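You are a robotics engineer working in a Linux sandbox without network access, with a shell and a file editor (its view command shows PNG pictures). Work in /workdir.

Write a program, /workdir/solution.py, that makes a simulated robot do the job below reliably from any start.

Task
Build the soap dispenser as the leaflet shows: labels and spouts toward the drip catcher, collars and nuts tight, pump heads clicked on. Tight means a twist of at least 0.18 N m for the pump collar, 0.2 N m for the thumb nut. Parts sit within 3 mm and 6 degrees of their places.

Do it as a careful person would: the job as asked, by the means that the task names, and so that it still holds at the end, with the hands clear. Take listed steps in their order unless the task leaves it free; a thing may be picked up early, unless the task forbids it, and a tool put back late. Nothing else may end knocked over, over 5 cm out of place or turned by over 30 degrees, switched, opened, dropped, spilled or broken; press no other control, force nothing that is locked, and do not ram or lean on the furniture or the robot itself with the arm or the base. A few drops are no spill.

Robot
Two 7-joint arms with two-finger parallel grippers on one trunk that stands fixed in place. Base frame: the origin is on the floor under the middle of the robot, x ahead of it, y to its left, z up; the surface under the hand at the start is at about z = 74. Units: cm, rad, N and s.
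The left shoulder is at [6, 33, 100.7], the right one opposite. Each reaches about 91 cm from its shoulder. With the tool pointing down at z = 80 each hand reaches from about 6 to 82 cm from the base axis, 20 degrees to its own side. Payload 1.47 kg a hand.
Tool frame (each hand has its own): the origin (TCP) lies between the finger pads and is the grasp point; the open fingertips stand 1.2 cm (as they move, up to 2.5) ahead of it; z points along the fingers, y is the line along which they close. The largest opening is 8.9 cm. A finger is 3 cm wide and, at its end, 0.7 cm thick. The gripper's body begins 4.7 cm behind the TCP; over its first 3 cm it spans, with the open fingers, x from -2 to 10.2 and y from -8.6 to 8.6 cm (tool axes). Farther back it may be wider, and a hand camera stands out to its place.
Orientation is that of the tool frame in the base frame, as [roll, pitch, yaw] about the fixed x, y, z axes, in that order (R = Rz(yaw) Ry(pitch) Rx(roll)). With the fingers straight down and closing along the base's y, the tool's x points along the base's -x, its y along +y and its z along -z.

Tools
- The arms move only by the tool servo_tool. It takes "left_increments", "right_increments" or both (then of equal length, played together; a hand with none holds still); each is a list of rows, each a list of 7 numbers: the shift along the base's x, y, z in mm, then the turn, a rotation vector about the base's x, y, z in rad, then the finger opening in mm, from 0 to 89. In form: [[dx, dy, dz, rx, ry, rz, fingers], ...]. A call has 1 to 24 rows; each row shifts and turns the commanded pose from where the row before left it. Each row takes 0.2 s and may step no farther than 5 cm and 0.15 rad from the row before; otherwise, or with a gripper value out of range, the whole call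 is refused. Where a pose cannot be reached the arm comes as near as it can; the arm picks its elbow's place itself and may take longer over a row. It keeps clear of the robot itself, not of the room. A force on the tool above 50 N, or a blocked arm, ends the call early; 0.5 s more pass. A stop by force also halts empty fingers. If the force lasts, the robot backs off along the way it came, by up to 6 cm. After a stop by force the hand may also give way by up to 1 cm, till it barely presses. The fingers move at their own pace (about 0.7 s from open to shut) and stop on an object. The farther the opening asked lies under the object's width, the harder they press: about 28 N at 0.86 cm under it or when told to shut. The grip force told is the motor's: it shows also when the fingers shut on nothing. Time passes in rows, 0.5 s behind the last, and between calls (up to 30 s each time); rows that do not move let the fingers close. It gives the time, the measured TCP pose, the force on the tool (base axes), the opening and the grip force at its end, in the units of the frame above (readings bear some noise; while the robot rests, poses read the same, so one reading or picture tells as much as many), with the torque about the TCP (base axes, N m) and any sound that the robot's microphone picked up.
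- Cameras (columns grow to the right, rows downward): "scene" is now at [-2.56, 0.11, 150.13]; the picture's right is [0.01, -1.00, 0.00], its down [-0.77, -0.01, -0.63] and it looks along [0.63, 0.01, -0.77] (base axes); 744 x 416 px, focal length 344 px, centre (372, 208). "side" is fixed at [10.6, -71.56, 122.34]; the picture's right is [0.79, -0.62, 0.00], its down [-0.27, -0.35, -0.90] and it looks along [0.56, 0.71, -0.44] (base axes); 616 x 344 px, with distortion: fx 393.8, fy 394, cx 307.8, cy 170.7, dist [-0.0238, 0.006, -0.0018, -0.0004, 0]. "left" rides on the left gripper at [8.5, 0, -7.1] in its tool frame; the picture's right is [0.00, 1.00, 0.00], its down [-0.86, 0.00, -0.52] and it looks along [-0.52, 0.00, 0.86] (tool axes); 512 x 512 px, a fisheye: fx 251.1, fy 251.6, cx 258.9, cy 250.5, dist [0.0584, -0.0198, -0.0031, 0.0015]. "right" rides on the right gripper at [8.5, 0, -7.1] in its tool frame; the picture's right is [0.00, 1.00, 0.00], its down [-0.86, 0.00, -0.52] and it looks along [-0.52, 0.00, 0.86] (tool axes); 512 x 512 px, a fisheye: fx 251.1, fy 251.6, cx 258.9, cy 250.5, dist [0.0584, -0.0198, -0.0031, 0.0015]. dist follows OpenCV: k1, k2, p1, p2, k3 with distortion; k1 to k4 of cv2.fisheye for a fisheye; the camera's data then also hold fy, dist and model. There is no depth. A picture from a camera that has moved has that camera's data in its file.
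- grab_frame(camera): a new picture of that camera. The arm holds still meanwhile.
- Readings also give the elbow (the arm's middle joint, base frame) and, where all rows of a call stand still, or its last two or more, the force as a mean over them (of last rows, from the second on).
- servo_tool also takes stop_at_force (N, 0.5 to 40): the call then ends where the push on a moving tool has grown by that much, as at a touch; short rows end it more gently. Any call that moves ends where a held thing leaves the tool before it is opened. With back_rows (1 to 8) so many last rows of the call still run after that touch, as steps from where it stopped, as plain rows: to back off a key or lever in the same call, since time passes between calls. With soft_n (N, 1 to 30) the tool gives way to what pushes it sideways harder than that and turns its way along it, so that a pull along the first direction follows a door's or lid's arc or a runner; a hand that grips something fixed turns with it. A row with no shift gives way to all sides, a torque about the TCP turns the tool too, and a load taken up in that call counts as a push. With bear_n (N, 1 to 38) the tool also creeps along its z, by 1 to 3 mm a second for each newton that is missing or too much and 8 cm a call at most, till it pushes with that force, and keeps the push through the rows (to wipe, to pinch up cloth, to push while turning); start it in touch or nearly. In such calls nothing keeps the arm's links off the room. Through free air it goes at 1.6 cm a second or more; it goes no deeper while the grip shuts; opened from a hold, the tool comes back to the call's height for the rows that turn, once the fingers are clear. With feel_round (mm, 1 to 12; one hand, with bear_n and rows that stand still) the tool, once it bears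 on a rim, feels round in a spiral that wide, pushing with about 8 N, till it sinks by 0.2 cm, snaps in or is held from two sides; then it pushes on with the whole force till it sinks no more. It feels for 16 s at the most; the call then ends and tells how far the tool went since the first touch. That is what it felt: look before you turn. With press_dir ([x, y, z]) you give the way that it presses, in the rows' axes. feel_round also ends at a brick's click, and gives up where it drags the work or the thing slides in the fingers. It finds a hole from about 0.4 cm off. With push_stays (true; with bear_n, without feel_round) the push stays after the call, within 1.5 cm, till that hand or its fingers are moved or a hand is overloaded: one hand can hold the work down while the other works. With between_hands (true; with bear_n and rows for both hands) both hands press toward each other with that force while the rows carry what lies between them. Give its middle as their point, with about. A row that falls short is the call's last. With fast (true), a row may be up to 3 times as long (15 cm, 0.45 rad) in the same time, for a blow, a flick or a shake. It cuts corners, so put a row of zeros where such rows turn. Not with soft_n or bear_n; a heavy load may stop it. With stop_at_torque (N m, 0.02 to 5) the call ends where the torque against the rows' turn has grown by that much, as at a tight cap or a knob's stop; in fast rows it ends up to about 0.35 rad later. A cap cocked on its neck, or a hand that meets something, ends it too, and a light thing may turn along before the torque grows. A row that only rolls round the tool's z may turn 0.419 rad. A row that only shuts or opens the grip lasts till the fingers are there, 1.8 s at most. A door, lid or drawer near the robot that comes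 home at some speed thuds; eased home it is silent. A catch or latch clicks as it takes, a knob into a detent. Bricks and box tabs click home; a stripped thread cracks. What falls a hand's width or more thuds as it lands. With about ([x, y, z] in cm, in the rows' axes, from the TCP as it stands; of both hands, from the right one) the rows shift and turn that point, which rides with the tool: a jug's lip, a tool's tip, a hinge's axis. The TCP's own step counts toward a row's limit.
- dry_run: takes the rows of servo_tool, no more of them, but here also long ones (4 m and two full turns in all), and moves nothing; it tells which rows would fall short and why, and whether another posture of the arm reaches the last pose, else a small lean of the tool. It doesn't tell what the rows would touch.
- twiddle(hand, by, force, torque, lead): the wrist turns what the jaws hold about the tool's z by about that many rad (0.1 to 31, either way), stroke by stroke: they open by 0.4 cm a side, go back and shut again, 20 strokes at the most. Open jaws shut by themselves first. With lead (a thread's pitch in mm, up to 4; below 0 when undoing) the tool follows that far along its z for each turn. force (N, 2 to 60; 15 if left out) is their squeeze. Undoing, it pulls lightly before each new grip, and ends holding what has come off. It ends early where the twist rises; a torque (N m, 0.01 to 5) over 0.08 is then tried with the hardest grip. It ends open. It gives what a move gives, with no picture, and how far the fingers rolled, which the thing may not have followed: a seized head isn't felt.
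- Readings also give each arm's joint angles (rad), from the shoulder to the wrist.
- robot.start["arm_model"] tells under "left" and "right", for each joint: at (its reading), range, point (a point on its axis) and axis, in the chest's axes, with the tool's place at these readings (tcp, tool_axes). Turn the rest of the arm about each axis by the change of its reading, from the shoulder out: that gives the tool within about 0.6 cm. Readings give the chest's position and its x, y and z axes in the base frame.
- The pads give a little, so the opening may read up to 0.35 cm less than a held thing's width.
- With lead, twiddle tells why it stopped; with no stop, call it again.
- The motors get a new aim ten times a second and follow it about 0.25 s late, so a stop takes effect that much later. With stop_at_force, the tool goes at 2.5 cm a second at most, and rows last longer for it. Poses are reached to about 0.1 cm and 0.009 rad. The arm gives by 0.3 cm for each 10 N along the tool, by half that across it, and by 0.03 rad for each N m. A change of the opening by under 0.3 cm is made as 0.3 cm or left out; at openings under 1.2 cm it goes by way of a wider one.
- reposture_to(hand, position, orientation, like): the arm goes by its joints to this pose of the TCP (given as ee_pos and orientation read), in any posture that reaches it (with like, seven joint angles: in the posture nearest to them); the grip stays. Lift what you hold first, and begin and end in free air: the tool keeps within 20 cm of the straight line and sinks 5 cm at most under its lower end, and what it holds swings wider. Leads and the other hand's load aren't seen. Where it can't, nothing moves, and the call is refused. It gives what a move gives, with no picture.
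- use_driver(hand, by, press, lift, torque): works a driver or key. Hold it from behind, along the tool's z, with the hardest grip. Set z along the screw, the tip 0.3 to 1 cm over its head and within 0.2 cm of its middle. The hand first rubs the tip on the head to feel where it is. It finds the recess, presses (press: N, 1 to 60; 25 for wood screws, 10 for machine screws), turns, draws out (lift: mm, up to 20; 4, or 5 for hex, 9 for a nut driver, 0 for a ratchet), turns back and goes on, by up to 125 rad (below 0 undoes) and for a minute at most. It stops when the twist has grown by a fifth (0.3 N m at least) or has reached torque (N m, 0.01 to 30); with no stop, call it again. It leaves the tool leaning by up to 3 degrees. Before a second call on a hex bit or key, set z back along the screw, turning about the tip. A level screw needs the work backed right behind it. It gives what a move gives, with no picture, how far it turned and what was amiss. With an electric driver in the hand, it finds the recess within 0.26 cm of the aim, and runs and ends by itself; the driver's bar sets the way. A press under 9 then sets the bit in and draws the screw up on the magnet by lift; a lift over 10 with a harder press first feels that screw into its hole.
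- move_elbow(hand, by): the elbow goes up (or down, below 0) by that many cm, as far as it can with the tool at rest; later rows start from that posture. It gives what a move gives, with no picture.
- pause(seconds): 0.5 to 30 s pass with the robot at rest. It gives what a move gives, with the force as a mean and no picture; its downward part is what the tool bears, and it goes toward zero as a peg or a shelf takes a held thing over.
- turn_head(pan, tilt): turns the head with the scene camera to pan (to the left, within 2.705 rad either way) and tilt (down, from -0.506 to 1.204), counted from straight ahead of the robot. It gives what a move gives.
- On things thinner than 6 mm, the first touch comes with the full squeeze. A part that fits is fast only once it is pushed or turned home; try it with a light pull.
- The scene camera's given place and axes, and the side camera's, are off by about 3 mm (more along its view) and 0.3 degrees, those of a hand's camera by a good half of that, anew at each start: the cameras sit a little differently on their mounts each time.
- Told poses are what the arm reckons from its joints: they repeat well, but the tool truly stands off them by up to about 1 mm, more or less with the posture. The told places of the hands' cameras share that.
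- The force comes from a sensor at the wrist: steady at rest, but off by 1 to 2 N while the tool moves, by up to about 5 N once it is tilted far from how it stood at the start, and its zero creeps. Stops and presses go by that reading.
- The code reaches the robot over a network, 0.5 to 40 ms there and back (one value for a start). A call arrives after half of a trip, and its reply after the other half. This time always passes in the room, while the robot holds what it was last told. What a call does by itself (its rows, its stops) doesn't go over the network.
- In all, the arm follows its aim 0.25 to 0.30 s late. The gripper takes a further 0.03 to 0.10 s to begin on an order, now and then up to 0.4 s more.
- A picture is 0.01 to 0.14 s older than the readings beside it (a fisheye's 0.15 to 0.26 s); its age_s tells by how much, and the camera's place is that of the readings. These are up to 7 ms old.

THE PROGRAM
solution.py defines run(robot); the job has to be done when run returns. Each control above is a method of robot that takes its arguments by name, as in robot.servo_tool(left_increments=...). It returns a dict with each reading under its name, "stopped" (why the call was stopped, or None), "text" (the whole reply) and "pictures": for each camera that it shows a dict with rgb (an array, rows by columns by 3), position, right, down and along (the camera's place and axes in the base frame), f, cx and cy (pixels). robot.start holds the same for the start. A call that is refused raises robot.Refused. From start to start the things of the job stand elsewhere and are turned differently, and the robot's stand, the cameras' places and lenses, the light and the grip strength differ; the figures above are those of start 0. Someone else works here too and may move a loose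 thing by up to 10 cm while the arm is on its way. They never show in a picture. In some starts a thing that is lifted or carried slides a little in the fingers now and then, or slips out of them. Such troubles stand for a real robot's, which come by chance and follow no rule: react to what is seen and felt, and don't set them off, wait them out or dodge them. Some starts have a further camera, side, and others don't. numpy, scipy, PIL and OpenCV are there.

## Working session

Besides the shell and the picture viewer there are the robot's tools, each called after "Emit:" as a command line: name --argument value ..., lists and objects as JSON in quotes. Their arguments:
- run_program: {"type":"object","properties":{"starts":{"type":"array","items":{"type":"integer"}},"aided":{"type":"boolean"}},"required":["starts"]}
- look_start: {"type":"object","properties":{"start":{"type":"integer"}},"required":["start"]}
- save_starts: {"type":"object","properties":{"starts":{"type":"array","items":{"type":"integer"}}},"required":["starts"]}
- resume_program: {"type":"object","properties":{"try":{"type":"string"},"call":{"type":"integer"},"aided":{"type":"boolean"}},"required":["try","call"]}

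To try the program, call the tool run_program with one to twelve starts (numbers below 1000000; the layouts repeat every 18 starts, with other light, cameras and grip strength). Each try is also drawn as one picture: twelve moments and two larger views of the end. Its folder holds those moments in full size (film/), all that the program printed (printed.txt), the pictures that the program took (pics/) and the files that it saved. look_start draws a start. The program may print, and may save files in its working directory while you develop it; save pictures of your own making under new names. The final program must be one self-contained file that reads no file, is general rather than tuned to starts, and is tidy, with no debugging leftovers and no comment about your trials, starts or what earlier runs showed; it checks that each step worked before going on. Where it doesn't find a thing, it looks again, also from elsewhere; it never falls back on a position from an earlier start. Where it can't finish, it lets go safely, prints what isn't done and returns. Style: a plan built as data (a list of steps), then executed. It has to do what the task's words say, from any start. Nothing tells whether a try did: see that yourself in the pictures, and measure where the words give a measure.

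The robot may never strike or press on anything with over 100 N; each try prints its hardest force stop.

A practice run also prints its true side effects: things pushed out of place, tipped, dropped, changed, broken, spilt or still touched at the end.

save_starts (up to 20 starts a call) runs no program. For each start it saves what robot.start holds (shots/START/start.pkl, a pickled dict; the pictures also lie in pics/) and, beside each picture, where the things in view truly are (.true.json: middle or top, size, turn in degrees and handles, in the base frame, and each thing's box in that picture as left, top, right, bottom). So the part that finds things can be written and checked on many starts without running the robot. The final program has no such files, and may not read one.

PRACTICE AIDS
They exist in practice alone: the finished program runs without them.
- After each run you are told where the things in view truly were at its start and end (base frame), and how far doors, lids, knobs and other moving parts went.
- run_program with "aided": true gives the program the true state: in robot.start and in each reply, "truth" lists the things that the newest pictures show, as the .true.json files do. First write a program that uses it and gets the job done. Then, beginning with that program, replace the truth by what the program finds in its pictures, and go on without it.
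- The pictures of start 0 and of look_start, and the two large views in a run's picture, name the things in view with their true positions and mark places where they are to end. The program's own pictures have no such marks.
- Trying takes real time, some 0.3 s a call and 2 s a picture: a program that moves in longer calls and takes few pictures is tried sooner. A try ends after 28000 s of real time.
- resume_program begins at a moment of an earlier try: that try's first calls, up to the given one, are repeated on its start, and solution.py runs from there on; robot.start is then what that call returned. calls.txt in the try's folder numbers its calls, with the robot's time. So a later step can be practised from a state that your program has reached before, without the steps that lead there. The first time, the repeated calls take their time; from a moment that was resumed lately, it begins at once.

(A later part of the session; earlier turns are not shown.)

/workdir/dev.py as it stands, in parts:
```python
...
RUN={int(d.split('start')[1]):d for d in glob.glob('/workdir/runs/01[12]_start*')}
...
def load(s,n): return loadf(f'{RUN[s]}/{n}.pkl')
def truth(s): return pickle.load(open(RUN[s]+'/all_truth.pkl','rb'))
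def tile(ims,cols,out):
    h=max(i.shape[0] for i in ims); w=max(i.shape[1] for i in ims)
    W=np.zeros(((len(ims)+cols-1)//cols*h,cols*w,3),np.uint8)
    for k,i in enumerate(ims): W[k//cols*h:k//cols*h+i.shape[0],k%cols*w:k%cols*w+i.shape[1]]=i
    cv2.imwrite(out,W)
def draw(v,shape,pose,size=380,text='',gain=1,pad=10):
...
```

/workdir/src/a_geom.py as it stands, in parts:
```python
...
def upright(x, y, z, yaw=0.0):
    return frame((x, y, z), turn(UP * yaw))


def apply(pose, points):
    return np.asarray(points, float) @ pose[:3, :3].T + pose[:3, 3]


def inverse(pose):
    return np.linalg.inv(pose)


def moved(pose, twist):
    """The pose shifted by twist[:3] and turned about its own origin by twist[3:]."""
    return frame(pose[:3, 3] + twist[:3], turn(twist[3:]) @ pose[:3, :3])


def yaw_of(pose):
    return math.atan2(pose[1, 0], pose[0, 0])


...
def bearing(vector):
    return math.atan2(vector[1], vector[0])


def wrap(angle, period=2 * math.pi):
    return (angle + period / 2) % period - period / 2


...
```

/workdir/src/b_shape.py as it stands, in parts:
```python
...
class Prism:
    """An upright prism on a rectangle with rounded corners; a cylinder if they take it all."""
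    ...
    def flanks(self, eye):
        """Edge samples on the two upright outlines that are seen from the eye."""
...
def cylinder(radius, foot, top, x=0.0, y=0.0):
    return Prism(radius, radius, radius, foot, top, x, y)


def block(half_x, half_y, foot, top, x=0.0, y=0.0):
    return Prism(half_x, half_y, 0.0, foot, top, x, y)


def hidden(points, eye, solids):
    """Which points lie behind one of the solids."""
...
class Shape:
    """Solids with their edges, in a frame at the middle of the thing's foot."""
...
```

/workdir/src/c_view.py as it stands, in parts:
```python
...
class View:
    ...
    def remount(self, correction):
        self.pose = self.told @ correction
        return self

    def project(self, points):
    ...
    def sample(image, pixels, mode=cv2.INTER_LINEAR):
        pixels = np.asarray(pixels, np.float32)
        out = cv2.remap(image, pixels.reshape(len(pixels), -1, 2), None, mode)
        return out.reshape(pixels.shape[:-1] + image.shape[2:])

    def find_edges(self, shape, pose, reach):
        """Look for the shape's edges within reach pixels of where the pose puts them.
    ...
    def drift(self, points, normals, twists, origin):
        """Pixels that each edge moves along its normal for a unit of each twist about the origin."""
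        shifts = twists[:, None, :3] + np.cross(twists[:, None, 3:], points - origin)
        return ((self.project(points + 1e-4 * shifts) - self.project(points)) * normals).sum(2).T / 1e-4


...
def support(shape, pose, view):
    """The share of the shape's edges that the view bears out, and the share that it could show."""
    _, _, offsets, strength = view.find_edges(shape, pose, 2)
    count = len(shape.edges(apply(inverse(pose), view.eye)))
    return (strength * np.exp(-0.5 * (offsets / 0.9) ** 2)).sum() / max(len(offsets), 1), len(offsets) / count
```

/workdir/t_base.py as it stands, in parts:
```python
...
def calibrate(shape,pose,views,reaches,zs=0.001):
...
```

View /workdir/v/a.png

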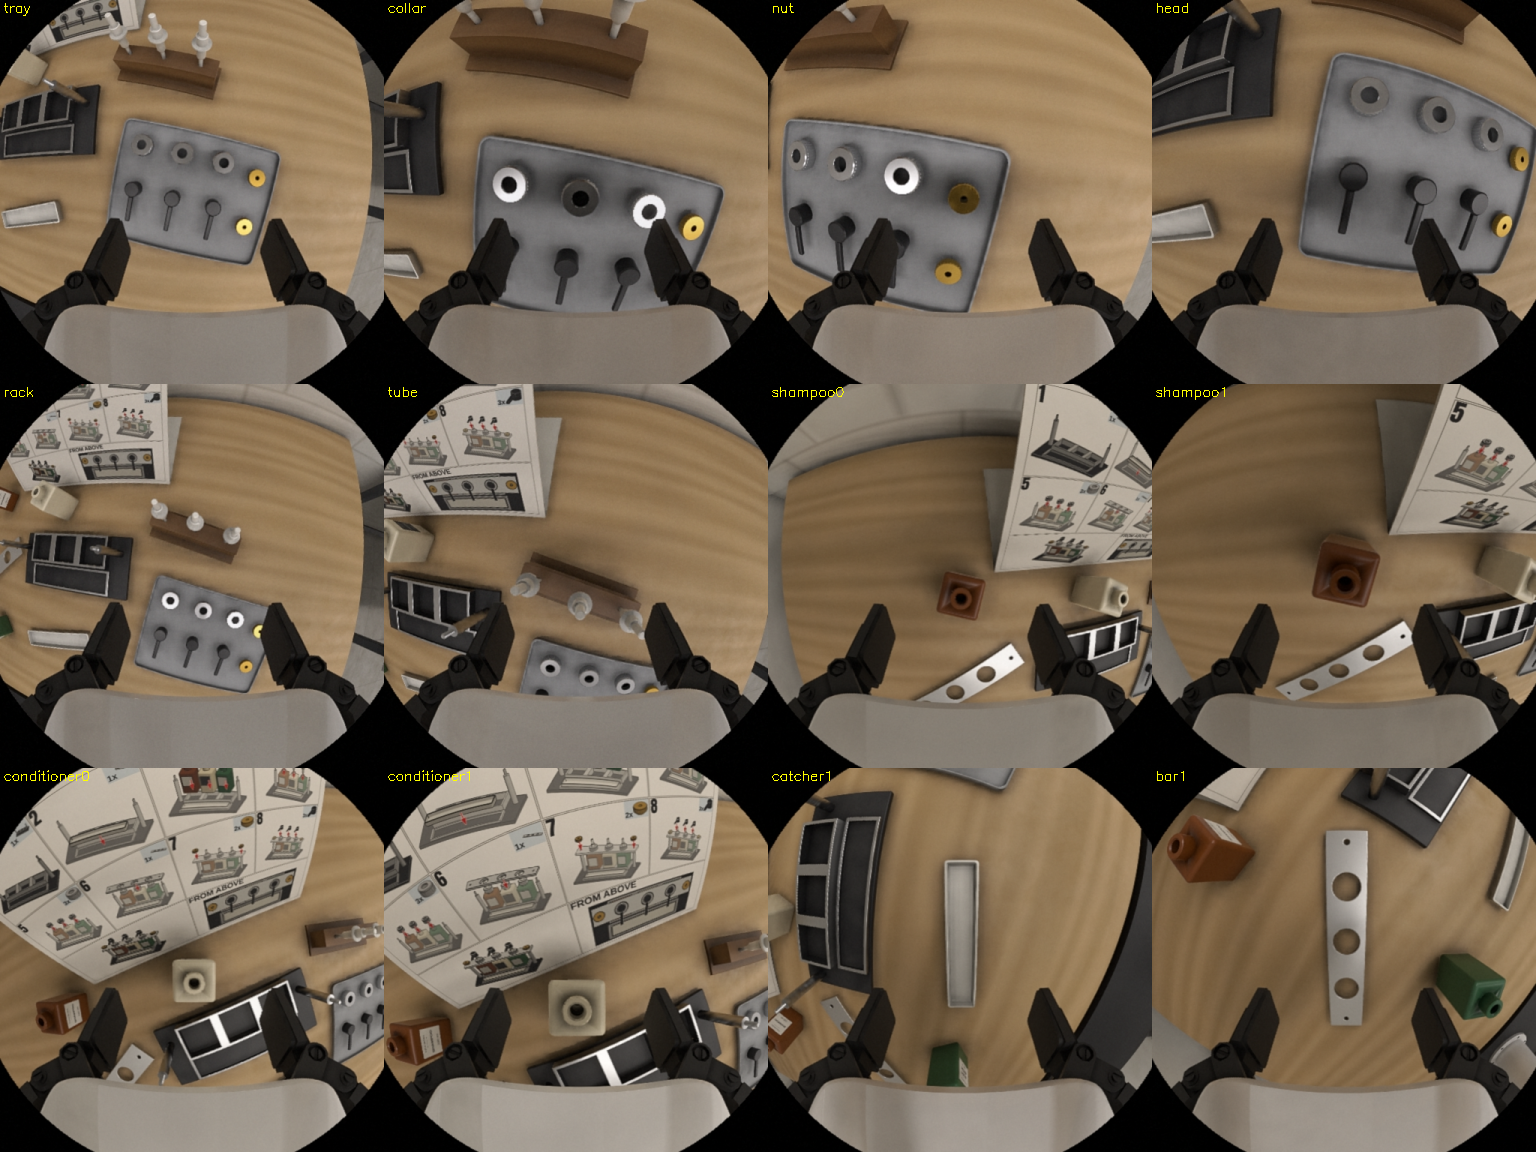

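```bash
cd /workdir; cat > src/d_parts.py <<'EOF'


# ---------------------------------------------------------------- the parts (cm)

TABLE = 74.0
PITCH = 7.0
POST_Y = 12.5
WELL_X = -6.1


def base_shape():
    pockets = [block(2.8, 2.8, 0, 3.2, 0, k * PITCH) for k in (-1, 0, 1)]
    plate = block(6.3, 14.5, 0, 1.2, -2.75)
    well, well_wall = block(2.15, 10.15, 0, 1.8, WELL_X), block(2.45, 10.5, 0, 1.8, WELL_X)
    posts = [cylinder(radius, 0, top, 0, y) for y in (-POST_Y, POST_Y)
             for radius, top in ((0.7, 10.55), (0.3, 12.65))]
    return Shape((block(3.2, 10.2, 0, 3.2), plate, well_wall, *posts),
                 (*(p.rim(3.2, -1) for p in pockets), well.rim(1.8, -1), well_wall.rim(1.8, 1),
                  plate.rim(1.2, -1)))


def bottle_shape():
    body, neck = Prism(2.7, 2.7, 0.5, 0, 9.0), cylinder(1.25, 9.0, 11.0)
    return Shape((body, neck), (body.rim(8.9), body.rim(0.1), neck.rim(11.0),
                                cylinder(0.65, 0, 0).rim(11.0, -1)), (0, 1))


def tube_shape():
    stem, body, flange = cylinder(0.4, 11.3, 13.5), cylinder(0.7, 9.8, 11.3), cylinder(1.2, 9.5, 9.8)
    return Shape((stem, body, flange, cylinder(0.55, 6.7, 9.5), cylinder(0.28, 0, 6.7)),
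                 (stem.rim(13.5), body.rim(11.3), flange.rim(9.8), flange.rim(9.5)), (0, 1, 3, 4))


def ring_shape(radius, height, hole):
    ring = cylinder(radius, 0, height)
    return Shape((ring,), (ring.rim(height), ring.rim(0), cylinder(hole, 0, 0).rim(height)), (0,))


def head_shape():
    cap, spout = cylinder(1.2, 0, 2.1), block(2.1, 0.35, 1.3, 2.0, -3.1)
    return Shape((cap, spout), (cap.rim(2.1), cap.rim(0), spout.rim(1.7)), (0,))


def bar_shape():
    plate = block(2.5, 14.0, 0, 0.9)
    holes = [cylinder(1.8, 0, 0, 0, k * PITCH) for k in (-1, 0, 1)]
    holes += [cylinder(0.4, 0, 0, 0, y) for y in (-POST_Y, POST_Y)]
    return Shape((plate,), (plate.rim(0.9), plate.rim(0), *(h.rim(0.9) for h in holes)))


def catcher_shape():
    dish = block(2.0, 10.0, 0, 1.6)
    return Shape((dish,), (dish.rim(1.6, 1), dish.rim(0), block(1.75, 9.75, 0, 0).rim(1.6, -1)))
EOF
cat > mkcal.py <<'EOF'
from dev import *
from t_base import calibrate
S=base_shape(); out={}
for s in sorted(RUN):
    vs=[load(s,f'c_{h}{k}') for h in 'lr' for k in range(3)]
    cand=[(np.mean([support(S,p,v)[0] for v in vs[:1]]),p) for x in (65,70) for y in range(-10,11,5) for p in [fit(S,upright(x,y,74),vs[:1],np.eye(6)[[0,1,5]],[1,1,.05])]]
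    pose=max(cand,key=lambda c:c[0])[1]
    pose,st=calibrate(S,pose,vs,(6,4,3,2,2))
    out[s]=dict(base=pose,left=moved(np.eye(4),st[4:10]),right=moved(np.eye(4),st[10:16]),scene=np.eye(4))
    print(s,pose[:2,3],round(yaw_of(pose)*57.3,2),np.mean([support(S,pose,v)[0] for v in vs]).round(2))
pickle.dump(out,open('cal.pkl','wb'))
EOF
python mkcal.py
cat >> dev.py <<'EOF'
CAL=pickle.load(open('/workdir/cal.pkl','rb')) if os.path.exists('/workdir/cal.pkl') else {}
def cv(s,n):
    v=load(s,n); return v.remount(CAL[s][v.hand])
def tpose(t):
    x,y,_=t['centre']; z=t['foot_top_z'][0]; yaw=rad(t['yaw']+90)
    if 'head' in t['name']: x,y=x+2*math.cos(yaw),y+2*math.sin(yaw)
    return upright(x,y,z,yaw)
def tps(s,n): return sorted([tpose(t) for t in truth(s) if n in t['name']],key=lambda p:p[1,3])
EOF
cat > t1.py <<'EOF'
from dev import *
s=2; ims=[]
B,T,C,N,H=bottle_shape(),tube_shape(),ring_shape(1.6,1.7,.75),ring_shape(1.25,1.4,.3),head_shape()
for sh,n,k,vn in ((B,'shampoo',0,'shampoo1'),(B,'shampoo',0,'bar1'),(B,'body',0,'bar1'),(B,'cond',0,'conditioner1'),(T,'tube',1,'tube'),(T,'tube',1,'tray'),(T,'tube',0,'tube'),(C,'collar',0,'collar'),(C,'collar',2,'nut'),(N,'nut',0,'nut'),(H,'head',2,'head'),(H,'head',1,'nut'),(H,'head',0,'head'),(catcher_shape(),'catcher',0,'catcher1'),(bar_shape(),'bar',0,'bar1')):
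    ims.append(draw(cv(s,vn),sh,tps(s,n)[k],size=380,gain=1.3))
tile(ims,5,'v/a.png')
EOF
python t1.py
```

```text
1 [65.029 -9.911] 0.12 0.8
2 [64.917 -0.014] -0.07 0.81
3 [65.004  4.994] -0.17 0.72
4 [64.988 -5.032] -0.15 0.78
5 [64.92  10.134] 0.08 0.76
6 [ 64.901 -10.006] 0.03 0.8
7 [70.064 -4.919] -0.06 0.77
8 [65.067 10.015] 0.09 0.75
9 [69.885  0.068] -0.17 0.78
10 [65.021  5.033] 0.01 0.82
11 [65.169  9.984] -0.06 0.72
14 [65.02   0.039] -0.04 0.84
15 [65.051 -0.102] -0.23 0.7
16 [64.879  4.976] 0.2 0.82
17 [69.905  0.031] 0.02 0.8
```

View /workdir/v/a.png

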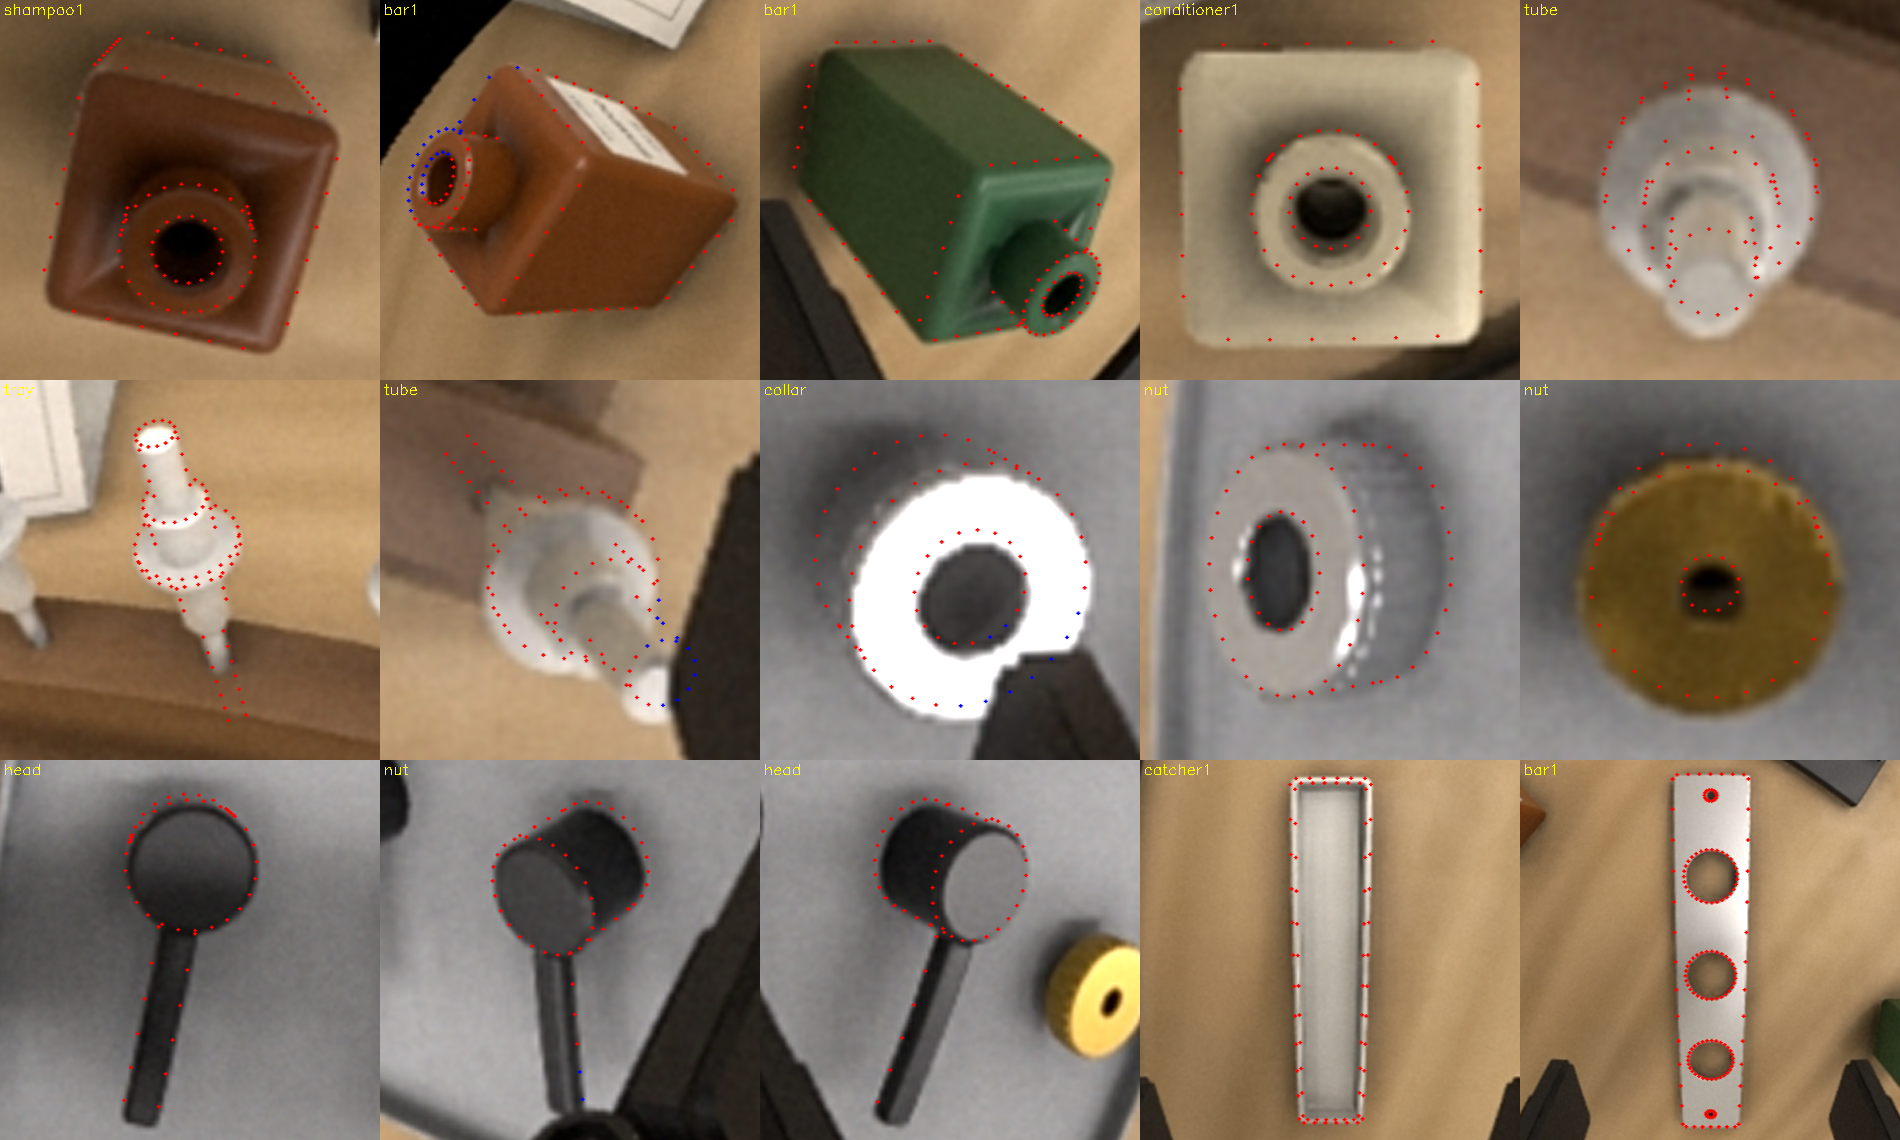

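```bash
cd /workdir; cat > dimfit.py <<'EOF'
from dev import *
XY=np.eye(6)[:2]; XYW=np.eye(6)[[0,1,5]]
def dimfit(build,P,cases,tw,rounds=3):
    for it in range(rounds):
        S=build(P); keys=list(P); H=np.eye(len(keys))*1.0; g=np.zeros(len(keys)); sup=[]; err=[]
        for v,p0 in cases:
            pose=fit(S,p0,[v],tw,[.3,.3,.05][:len(tw)],(4,2.5,2)); eye=apply(inverse(pose),v.eye)
            sup.append(support(S,pose,v)[0]); err.append([*(pose[:2,3]-p0[:2,3]),wrap(yaw_of(pose)-yaw_of(p0))*57.3])
            def rows(S): return np.vstack([*S.rims,*(S.solids[i].flanks(eye) for i in S.outlined)])
            R0=rows(S); keep=~hidden(R0[:,:3],eye,S.solids)
            keep[keep]=v.sample(v.clear,v.project(apply(pose,R0[keep,:3])))>.99
            p,n,o,s=v.find_edges(S,pose,2)
            if len(p)<10: continue
            J=[]
            for k in keys:
                R1=rows(build({**P,k:P[k]+1e-5}))
                J.append(((v.project(apply(pose,R1[keep,:3]))-v.project(p))*n).sum(1)/1e-5 if len(R1)==len(R0) else np.zeros(len(p)))
            J=np.clip(np.array(J).T,-60,60); A=v.drift(p,n,tw,pose[:3,3]); w=s/(1+(o/0.9)**2)**2
            Hn=(A.T*w)@A+np.eye(len(tw))*1; B=(J.T*w)@A
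            H+=(J.T*w)@J-B@np.linalg.solve(Hn,B.T); g+=(J.T*w)@o-B@np.linalg.solve(Hn,(A.T*w)@o)
        d=np.linalg.solve(H,g); print({k:round(float(P[k]),2) for k in keys},'sup',np.mean(sup).round(2),np.percentile(sup,5).round(2),'err',np.mean(err,0),np.std(err,0),np.abs(err).max(0),len(cases))
        P={k:P[k]+1.5*x for k,x in zip(keys,d)}
    return P
def cases(n,views,near=30):
    out=[]
    for s in sorted(RUN):
        for vn in views:
            if not os.path.exists(f'{RUN[s]}/{vn}.pkl'): continue
            v=cv(s,vn)
            for p in tps(s,n):
                if np.linalg.norm(p[:3,3]-v.eye)<near and v.sample(v.clear,v.project(apply(p,[(0,0,1),(0,0,2)]))).min()>.99: out.append((v,p))
    return out
if __name__=='__main__':
    def bottle(p):
        body,neck=Prism(p['h'],p['h'],p['c'],0,p['z']),cylinder(p['r'],9.2,11.0)
        return Shape((body,neck),(body.rim(p['z']),body.rim(p['b']),neck.rim(11.0),cylinder(p['bore'],0,0).rim(11.0,-1)),(0,1))
    dimfit(bottle,dict(h=2.68,c=.45,z=8.9,r=1.25,b=.1,bore=.65),sum([cases(n,[n[:20]+'0',n+'1','bar1','c_l0','c_l1'],40) for n in ('shampoo','conditioner','body')],[]),XYW,4)
    def tube(p):
        stem,body,flange=cylinder(p['rs'],11.3,13.5),cylinder(p['rb'],p['zf'],p['zb']),cylinder(p['rf'],p['zg'],p['zf'])
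        return Shape((stem,body,flange,cylinder(p['rl'],6.7,9.5)),(stem.rim(13.5),body.rim(p['zb']),flange.rim(p['zf']),flange.rim(p['zg'])),(0,1,3))
    dimfit(tube,dict(rs=.4,rb=.7,zf=9.8,zb=11.3,rf=1.2,zg=9.5,rl=.55),cases('tube',['tube','tray','rack'],40),XY,4)
    def ring(p):
        r=cylinder(p['r'],0,p['z']); return Shape((r,),(r.rim(p['z']),r.rim(0),cylinder(p['hole'],0,0).rim(p['z'])),(0,))
    dimfit(ring,dict(r=1.6,z=1.7,hole=.75),cases('collar',['collar','nut','head'],24),XY)
    dimfit(ring,dict(r=1.25,z=1.4,hole=.3),cases('nut',['collar','nut','head'],24),XY)
    def head(p):
        cap=cylinder(p['r'],0,2.1); sp=block(2.0,p['w'],p['z0'],p['z1'],-3.2)
        return Shape((cap,sp),(cap.rim(2.1),cap.rim(0),sp.rim(p['z1']),sp.rim(p['z0'])),(0,))
    dimfit(head,dict(r=1.2,w=.33,z0=1.1,z1=1.8),cases('head',['collar','nut','head'],24),XYW,5)
    def bar(p):
        pl=block(p['x'],p['y'],0,.9); holes=[cylinder(p['r'],0,0,0,k*7) for k in (-1,0,1)]+[cylinder(p['s'],0,0,0,y) for y in (-12.5,12.5)]
        return Shape((pl,),(pl.rim(.9),pl.rim(0),*(h.rim(.9) for h in holes)))
    dimfit(bar,dict(x=2.5,y=14,r=1.8,s=.4),cases('bar',['bar0','bar1'],40),XYW)
    def catcher(p):
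        d=block(p['x'],p['y'],0,1.6); return Shape((d,),(d.rim(1.6,1),d.rim(0),block(p['xi'],p['yi'],0,0).rim(1.6,-1)))
    dimfit(catcher,dict(x=2,y=10,xi=1.75,yi=9.75),cases('catcher',['catcher0','catcher1'],40),XYW)
EOF
time python dimfit.py
```

```text
{'h': 2.68, 'c': 0.45, 'z': 8.9, 'r': 1.25, 'b': 0.1, 'bore': 0.65} sup 0.82 0.69 err [-0.037  0.006 -0.037] [0.109 0.104 0.381] [0.357 0.452 1.145] 137
{'h': 2.66, 'c': 0.45, 'z': 8.98, 'r': 1.25, 'b': 0.43, 'bore': 0.63} sup 0.85 0.75 err [-0.038  0.005  0.008] [0.106 0.102 0.379] [0.339 0.455 1.099] 137
{'h': 2.66, 'c': 0.45, 'z': 8.99, 'r': 1.25, 'b': 0.47, 'bore': 0.63} sup 0.85 0.75 err [-0.039  0.005  0.01 ] [0.106 0.103 0.381] [0.333 0.448 1.181] 137
{'h': 2.66, 'c': 0.45, 'z': 8.99, 'r': 1.25, 'b': 0.47, 'bore': 0.63} sup 0.85 0.75 err [-0.039  0.004  0.012] [0.106 0.103 0.378] [0.331 0.447 1.244] 137
{'rs': 0.4, 'rb': 0.7, 'zf': 9.8, 'zb': 11.3, 'rf': 1.2, 'zg': 9.5, 'rl': 0.55} sup 0.75 0.62 err [-0.034 -0.006  0.   ] [0.101 0.09  0.   ] [0.251 0.233 0.   ] 134
{'rs': 0.39, 'rb': 0.7, 'zf': 9.79, 'zb': 11.31, 'rf': 1.22, 'zg': 9.71, 'rl': 0.6} sup 0.75 0.6 err [-0.039 -0.008  0.   ] [0.102 0.091 0.   ] [0.252 0.232 0.   ] 134
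{'rs': 0.39, 'rb': 0.7, 'zf': 9.77, 'zb': 11.31, 'rf': 1.23, 'zg': 9.75, 'rl': 0.6} sup 0.75 0.6 err [-0.04  -0.008  0.   ] [0.103 0.091 0.   ] [0.257 0.232 0.   ] 134
{'rs': 0.39, 'rb': 0.7, 'zf': 9.76, 'zb': 11.31, 'rf': 1.23, 'zg': 9.76, 'rl': 0.6} sup 0.75 0.6 err [-0.039 -0.008  0.   ] [0.103 0.09  0.   ] [0.259 0.232 0.   ] 134
{'r': 1.6, 'z': 1.7, 'hole': 0.75} sup 0.73 0.63 err [-0.014  0.001  0.   ] [0.086 0.09  0.   ] [0.218 0.217 0.   ] 119
{'r': 1.59, 'z': 1.78, 'hole': 0.74} sup 0.73 0.63 err [-0.013 -0.     0.   ] [0.084 0.08  0.   ] [0.205 0.199 0.   ] 119
{'r': 1.58, 'z': 1.82, 'hole': 0.74} sup 0.74 0.63 err [-0.014 -0.002  0.   ] [0.085 0.077 0.   ] [0.202 0.18  0.   ] 119
{'r': 1.25, 'z': 1.4, 'hole': 0.3} sup 0.64 0.53 err [-0.055 -0.018  0.   ] [0.088 0.09  0.   ] [0.24 0.23 0.  ] 45
{'r': 1.3, 'z': 1.3, 'hole': 0.32} sup 0.79 0.7 err [-0.078 -0.046  0.   ] [0.123 0.124 0.   ] [0.302 0.359 0.   ] 45
{'r': 1.34, 'z': 1.2, 'hole': 0.33} sup 0.81 0.7 err [-0.099 -0.064  0.   ] [0.152 0.15  0.   ] [0.386 0.415 0.   ] 45
{'r': 1.2, 'w': 0.33, 'z0': 1.1, 'z1': 1.8} sup 0.73 0.64 err [-0.051  0.005  0.204] [0.089 0.085 1.02 ] [0.258 0.184 2.25 ] 101
{'r': 1.18, 'w': 0.34, 'z0': 1.45, 'z1': 1.96} sup 0.79 0.73 err [-0.034  0.004  0.115] [0.09  0.076 0.456] [0.225 0.202 1.243] 101
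{'r': 1.17, 'w': 0.35, 'z0': 1.54, 'z1': 1.98} sup 0.79 0.72 err [-0.03   0.005  0.028] [0.09  0.072 0.316] [0.221 0.201 0.809] 101
{'r': 1.17, 'w': 0.35, 'z0': 1.56, 'z1': 1.99} sup 0.79 0.71 err [-0.029  0.006  0.021] [0.09  0.071 0.308] [0.218 0.198 0.731] 101
{'r': 1.17, 'w': 0.35, 'z0': 1.57, 'z1': 1.99} sup 0.79 0.71 err [-0.029  0.006  0.017] [0.09  0.071 0.312] [0.22  0.197 0.73 ] 101
{'x': 2.5, 'y': 14.0, 'r': 1.8, 's': 0.4} sup 0.9 0.84 err [-0.047  0.021 -0.017] [0.084 0.074 0.31 ] [0.213 0.226 0.632] 30
{'x': 2.48, 'y': 14.02, 'r': 1.75, 's': 0.34} sup 0.95 0.89 err [-0.045  0.023 -0.013] [0.088 0.078 0.318] [0.206 0.221 0.575] 30
{'x': 2.49, 'y': 14.02, 'r': 1.76, 's': 0.34} sup 0.96 0.9 err [-0.046  0.023 -0.014] [0.086 0.077 0.317] [0.207 0.221 0.568] 30
{'x': 2.0, 'y': 10.0, 'xi': 1.75, 'yi': 9.75} sup 0.93 0.88 err [-0.028  0.02   0.011] [0.083 0.098 0.299] [0.186 0.371 0.746] 30
{'x': 2.01, 'y': 10.02, 'xi': 1.73, 'yi': 9.75} sup 0.94 0.89 err [-0.031  0.02   0.021] [0.083 0.099 0.302] [0.188 0.368 0.794] 30
{'x': 2.01, 'y': 10.02, 'xi': 1.73, 'yi': 9.75} sup 0.94 0.89 err [-0.031  0.02   0.021] [0.083 0.099 0.301] [0.188 0.368 0.791] 30
real	0m35.670s
user	0m34.564s
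sys	0m1.099s
```

```bash
cd /workdir; cat > t2.py <<'EOF'
from dev import *
def ortho(views,z,xr,yr,res):
    X,Y=np.meshgrid(np.arange(xr[1],xr[0],-res),np.arange(yr[1],yr[0],-res),indexing='ij'); P=np.dstack([X,Y,X*0+z])
    acc=0;W=1e-9
    for v in views:
        uv=v.project(P); d=v.eye-P; w=v.sample(v.clear,uv)*(d[...,2]/np.linalg.norm(d,axis=2)**3)**4*1e12
        acc=acc+v.sample(v.rgb,uv)*w[...,None]; W=W+w
    return acc/W[...,None]
if __name__=='__main__':
    ims=[]
    for s in sorted(RUN):
        b=CAL[s]['base'][:2,3]
        im=ortho([cv(s,'s_scene')],74,(b[0]-8,b[0]+42),(b[1]-35,b[1]+35),0.125).astype(np.uint8)[:,:,::-1].copy()
        for x in (15,20): cv2.line(im,(0,int((42-x)*8)),(560,int((42-x)*8)),(0,0,255),1)
        for y in (-20,0,20): cv2.line(im,(int((35-y)*8),0),(int((35-y)*8),400),(0,0,255),1)
        cv2.putText(im,str(s),(3,14),0,.6,(0,255,255),1); ims.append(cv2.resize(im,None,fx=.7,fy=.7,interpolation=cv2.INTER_AREA))
    tile(ims,4,'v/a.png')
EOF
python t2.py
```

```text
(no output)
```

View /workdir/v/a.png

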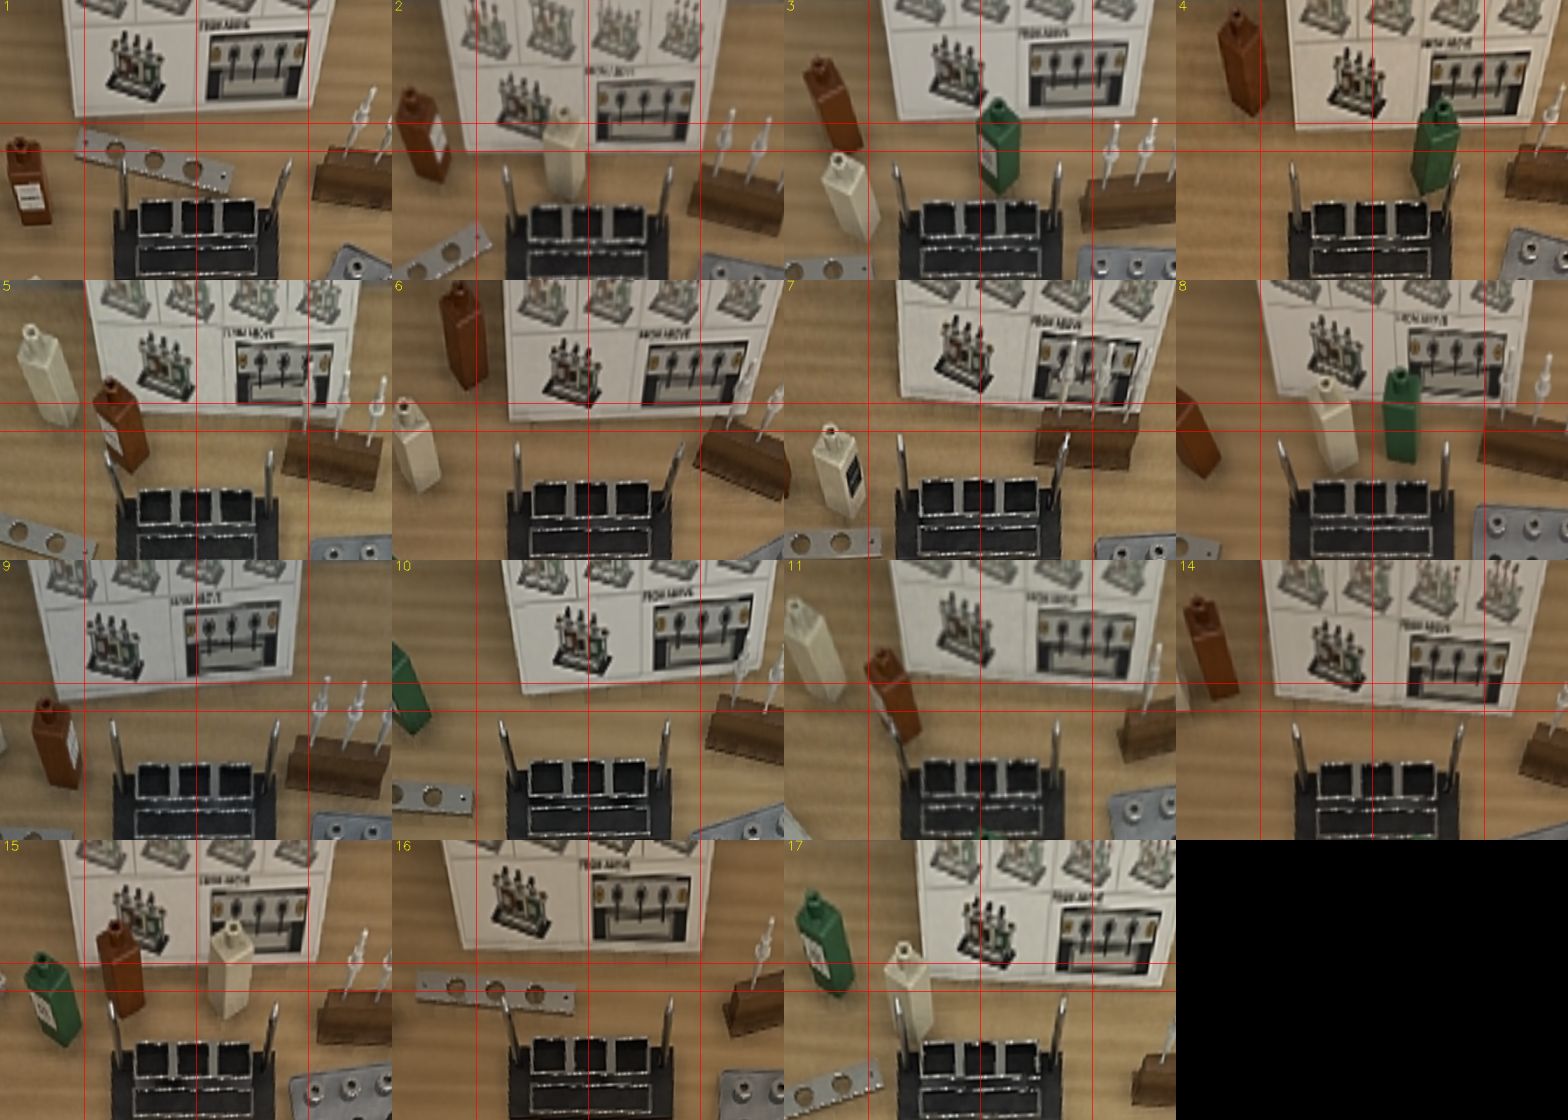

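```bash
cd /workdir; cat > t3.py <<'EOF'
from dev import *
from t2 import ortho
def logc(rgb):
    l=np.log(rgb+4); return np.stack([l.mean(-1),l[...,0]-l[...,1],l[...,2]-l[...,1]],-1)
X,Y=np.meshgrid(np.arange(25,100,1.5),np.arange(-58,58,1.5)); G=np.dstack([X,Y,X*0+74])
def wood(v):
    uv=v.project(G); ok=v.sample(v.clear,uv)>.99
    c=logc(v.sample(v.rgb,uv)[ok]); m=np.median(c,0)
    for i in range(3): k=np.hypot(*(c[:,1:]-m[1:]).T)<0.12; m=np.median(c[k],0)
    return m
ring=lambda r,z:[(r*math.cos(a),r*math.sin(a),z) for a in np.arange(0,6.28,.5)]
SP={'shampoo':ring(2.1,9),'conditioner':ring(2.1,9),'body':ring(2.1,9),'collar':ring(1.2,1.7),'nut':ring(.8,1.4),'head':ring(.5,1.9),'tube':ring(.5,10.5),'catcher':[(0,y,1.6) for y in range(-8,9)],'bar':[(0,y,.9) for y in (-10.5,-3.5,3.5,10.5)]}
R={k:[] for k in SP}; W=[];Bd=[]
for s in sorted(RUN):
    for f in sorted(glob.glob(RUN[s]+'/*.pkl')):
        n=os.path.basename(f)[:-4]
        if n=='all_truth': continue
        v=cv(s,n); w=wood(v); W.append(w)
        if v.hand!='scene': Bd.append(logc(np.median(v.rgb[440:500,200:310].reshape(-1,3),0))-w)
        for k,pts in SP.items():
            for p in tps(s,k):
                uv=v.project(apply(p,pts)); d=v.eye-apply(p,pts)[0]
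                if v.sample(v.clear,uv).min()>.99 and d[2]/np.linalg.norm(d)>0.6: R[k].append(np.median(logc(v.sample(v.rgb,uv)),0)-w)
pc=lambda a:np.percentile(a,[2,10,50,90,98],axis=0).T.round(2).tolist()
print('wood',pc(W)); print('gripper',pc(Bd))
for k in R: print(k,len(R[k]),pc(R[k]))
ims=[]
for s in (2,9):
    vs=[cv(s,n) for n in ('tray','s_r0','s_r1','collar','nut','head')]
    c=tps(s,'collar')[1]
    Xs,Ys=np.meshgrid(np.arange(10,-20,-.05),np.arange(16,-22,-.05),indexing='ij')
    v=cv(s,'tray'); F=upright(*c[:2,3],0,yaw_of(c)+math.pi)
    im=v.sample(v.rgb,v.project(apply(F,np.dstack([Xs,Ys,Xs*0+75])))).astype(np.uint8)[:,:,::-1]; ims.append(im)
ims.append(cv2.resize(cv2.imread(RUN[2]+'/nut.png')[:300,:380],None,fx=2,fy=2,interpolation=cv2.INTER_CUBIC))
ims.append(cv2.resize(cv2.imread(RUN[2]+'/tube.png')[60:360,:380],None,fx=2,fy=2,interpolation=cv2.INTER_CUBIC))
tile(ims,2,'v/a.png')
EOF
python t3.py
```

```text
wood [[4.45, 4.56, 4.74, 4.92, 5.05], [0.07, 0.14, 0.2, 0.24, 0.27], [-0.42, -0.39, -0.33, -0.29, -0.26]]
gripper [[-0.05, -0.02, 0.14, 0.33, 0.4], [-0.17, -0.16, -0.15, -0.11, -0.1], [0.19, 0.21, 0.25, 0.28, 0.3]]
shampoo 133 [[-1.05, -0.97, -0.86, -0.74, -0.59], [0.24, 0.29, 0.34, 0.37, 0.39], [-0.38, -0.32, -0.25, -0.15, -0.06]]
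conditioner 143 [[0.03, 0.12, 0.26, 0.35, 0.44], [-0.14, -0.13, -0.12, -0.11, -0.1], [0.12, 0.14, 0.16, 0.18, 0.19]]
body 143 [[-0.9, -0.82, -0.69, -0.45, -0.2], [-0.64, -0.62, -0.58, -0.46, -0.38], [-0.04, -0.03, -0.01, 0.08, 0.14]]
collar 512 [[-0.73, -0.19, 0.09, 0.73, 0.84], [-0.21, -0.19, -0.17, -0.15, -0.14], [0.25, 0.27, 0.3, 0.33, 0.37]]
nut 241 [[-1.08, -0.46, -0.09, 0.5, 0.68], [-0.19, -0.13, 0.03, 0.08, 0.1], [-0.7, -0.54, -0.41, -0.15, 0.31]]
head 462 [[-1.12, -1.01, -0.6, -0.22, 0.01], [-0.19, -0.18, -0.17, -0.16, -0.14], [0.29, 0.3, 0.32, 0.33, 0.34]]
tube 331 [[-0.06, 0.03, 0.23, 0.35, 0.4], [-0.17, -0.16, -0.14, -0.13, -0.12], [0.2, 0.21, 0.25, 0.27, 0.29]]
catcher 122 [[0.19, 0.24, 0.34, 0.43, 0.48], [-0.18, -0.17, -0.16, -0.15, -0.14], [0.24, 0.25, 0.27, 0.29, 0.29]]
bar 168 [[-0.0, 0.03, 0.16, 0.51, 0.74], [-0.19, -0.18, -0.16, -0.15, -0.14], [0.25, 0.25, 0.27, 0.31, 0.32]]
```

View /workdir/v/a.png

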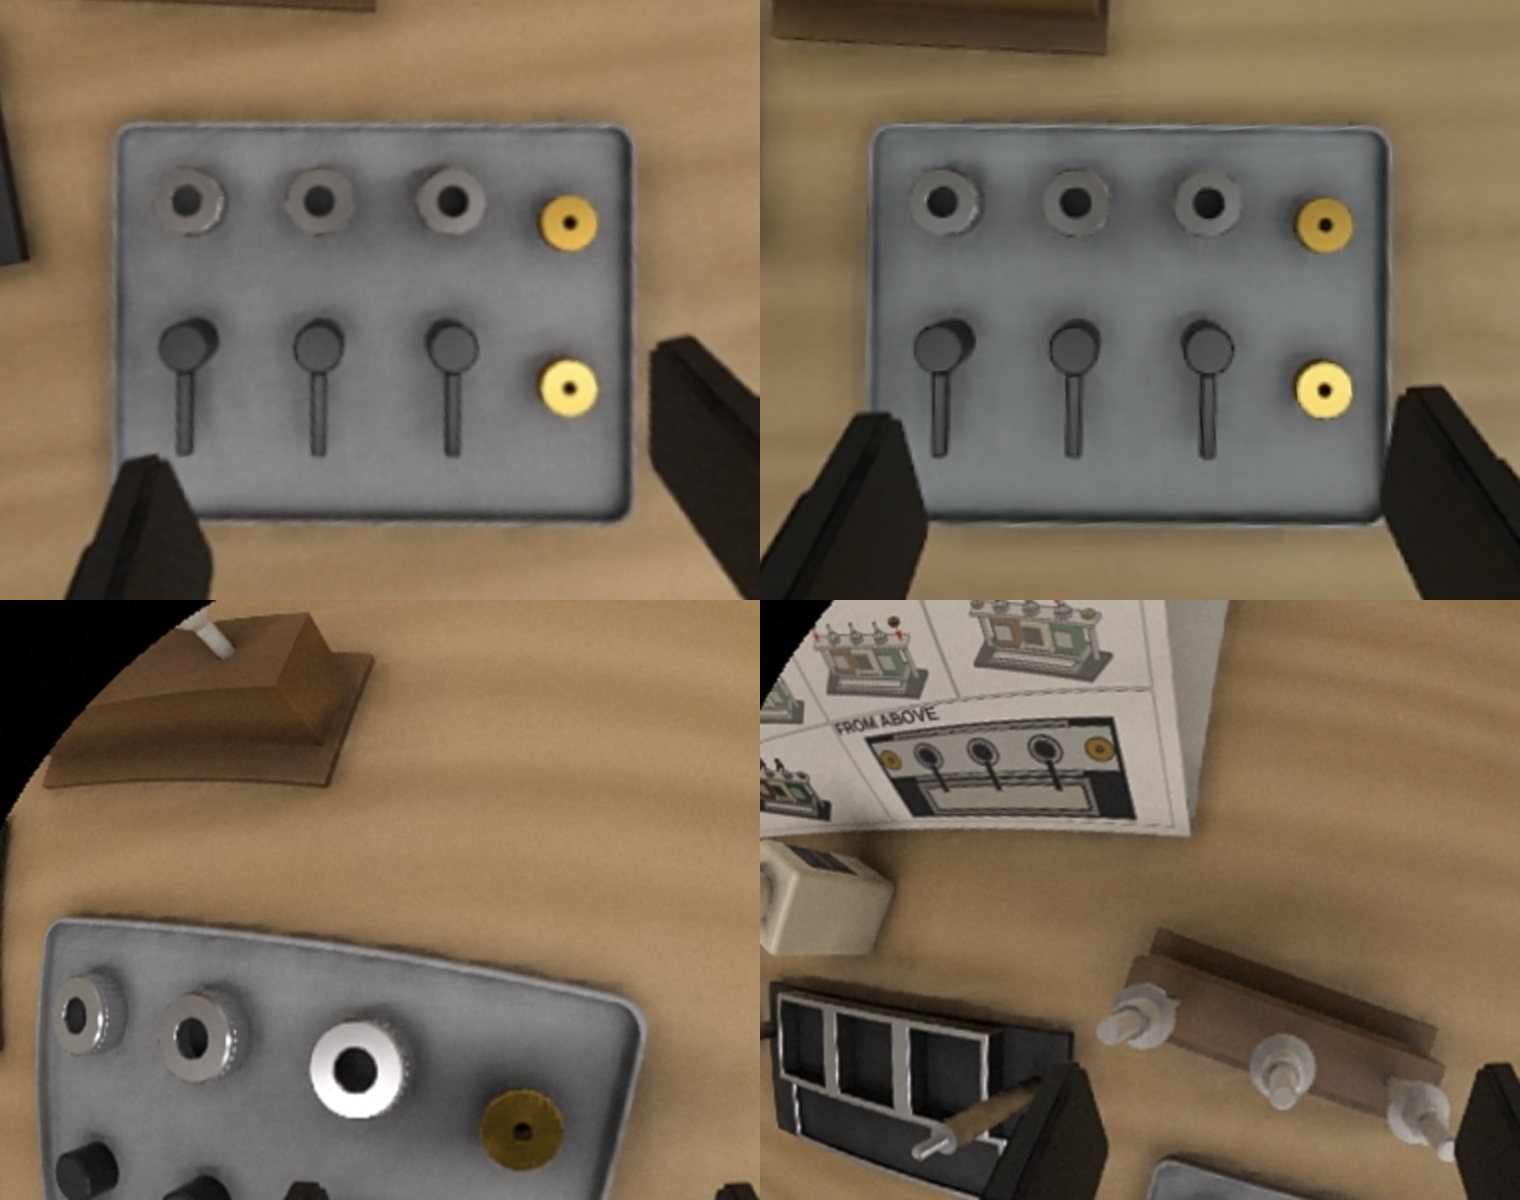

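```bash
cd /workdir; cat > t4.py <<'EOF'
from dimfit import *
def rackpose(s):
    T=tps(s,'tube'); return upright(*T[1][:2,3],74,bearing(T[2][:3,3]-T[0][:3,3])-math.pi/2)
def traypose(s):
    c=tps(s,'collar'); F=upright(*c[1][:2,3],74,bearing(c[2][:3,3]-c[0][:3,3])-math.pi/2); return F@upright(-6.2,-2.7,0)
def rack(p):
    a=block(p['x'],p['y'],0,p['z']); b=block(p['X'],p['Y'],0,p['Z']); return Shape((a,b),(a.rim(p['z']),b.rim(p['Z'])),(0,))
def tray(p):
    a=Prism(p['x'],p['y'],1,0,0.3); return Shape((a,),(a.rim(p['z']),Prism(p['xi'],p['yi'],1,0,1).rim(p['z'],-1)))
cs=[(cv(s,n),rackpose(s)) for s in RUN for n in ('tray','rack','tube','s_r1','s_r0')]
P=dimfit(rack,dict(x=1.6,y=7.5,z=5.3,X=3,Y=8,Z=.5),cs,XYW,6)
ims=[draw(v,rack(P),p,380) for v,p in cs[:5]]
cs=[(cv(s,n),traypose(s)) for s in RUN for n in ('tray','collar','head','nut','s_r1','s_r0')]
P=dimfit(tray,dict(x=10,y=13,z=1,xi=9.7,yi=12.7),cs,XYW,5)
ims+=[draw(v,tray(P),p,380) for v,p in cs[:5]]
tile(ims,5,'v/a.png')
def nut(p):
    r=cylinder(p['r'],p['z'],1.4); return Shape((r,),(r.rim(1.4),r.rim(p['z']),cylinder(p['hole'],0,0).rim(1.4,-1)),(0,))
dimfit(nut,dict(r=1.3,z=.3,hole=.3),cases('nut',['collar','nut','head'],24),XY,4)
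EOF
python t4.py
```

```text
{'x': 1.6, 'y': 7.5, 'z': 5.3, 'X': 3.0, 'Y': 8.0, 'Z': 0.5} sup 0.56 0.48 err [-0.09  -0.055  0.006] [0.11  0.222 0.284] [0.336 0.538 0.683] 75
{'x': 1.55, 'y': 7.59, 'z': 5.16, 'X': 3.05, 'Y': 8.1, 'Z': 0.27} sup 0.62 0.5 err [-0.044 -0.089  0.028] [0.12  0.237 0.234] [0.389 0.462 0.471] 75
{'x': 1.53, 'y': 7.67, 'z': 4.96, 'X': 3.06, 'Y': 8.19, 'Z': 0.14} sup 0.64 0.52 err [-0.002 -0.071  0.016] [0.127 0.223 0.241] [0.297 0.428 0.548] 75
{'x': 1.52, 'y': 7.75, 'z': 4.81, 'X': 3.07, 'Y': 8.27, 'Z': -0.01} sup 0.65 0.52 err [ 0.045 -0.045  0.019] [0.145 0.199 0.238] [0.374 0.403 0.495] 75
{'x': 1.53, 'y': 7.81, 'z': 4.72, 'X': 3.08, 'Y': 8.34, 'Z': -0.11} sup 0.66 0.54 err [ 0.079 -0.043  0.025] [0.168 0.18  0.234] [0.569 0.364 0.572] 75
{'x': 1.53, 'y': 7.88, 'z': 4.62, 'X': 3.09, 'Y': 8.4, 'Z': -0.23} sup 0.66 0.54 err [ 0.114 -0.018  0.039] [0.191 0.153 0.232] [0.628 0.321 0.505] 75
{'x': 10.0, 'y': 13.0, 'z': 1.0, 'xi': 9.7, 'yi': 12.7} sup 0.6 0.45 err [0.146 0.039 0.013] [0.102 0.098 0.281] [0.452 0.261 0.942] 90
{'x': 9.9, 'y': 12.91, 'z': 1.13, 'xi': 9.72, 'yi': 12.73} sup 0.71 0.56 err [ 0.164  0.062 -0.047] [0.097 0.078 0.246] [0.404 0.255 0.753] 90
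{'x': 9.86, 'y': 12.84, 'z': 1.21, 'xi': 9.71, 'yi': 12.75} sup 0.77 0.64 err [ 0.16   0.078 -0.031] [0.098 0.089 0.241] [0.395 0.26  0.492] 90
{'x': 9.79, 'y': 12.74, 'z': 1.31, 'xi': 9.7, 'yi': 12.75} sup 0.86 0.74 err [ 0.162  0.08  -0.03 ] [0.099 0.088 0.254] [0.373 0.301 0.538] 90
{'x': 9.72, 'y': 12.73, 'z': 1.34, 'xi': 9.73, 'yi': 12.72} sup 0.92 0.76 err [ 0.172  0.08  -0.053] [0.105 0.093 0.23 ] [0.378 0.342 0.491] 90
{'r': 1.3, 'z': 0.3, 'hole': 0.3} sup 0.81 0.61 err [-0.062 -0.027  0.   ] [0.103 0.101 0.   ] [0.252 0.287 0.   ] 45
{'r': 1.32, 'z': 0.45, 'hole': 0.33} sup 0.86 0.73 err [-0.053 -0.025  0.   ] [0.107 0.102 0.   ] [0.243 0.296 0.   ] 45
{'r': 1.33, 'z': 0.44, 'hole': 0.33} sup 0.86 0.74 err [-0.053 -0.026  0.   ] [0.108 0.103 0.   ] [0.245 0.299 0.   ] 45
{'r': 1.33, 'z': 0.45, 'hole': 0.33} sup 0.86 0.74 err [-0.052 -0.026  0.   ] [0.108 0.102 0.   ] [0.246 0.299 0.   ] 45
```

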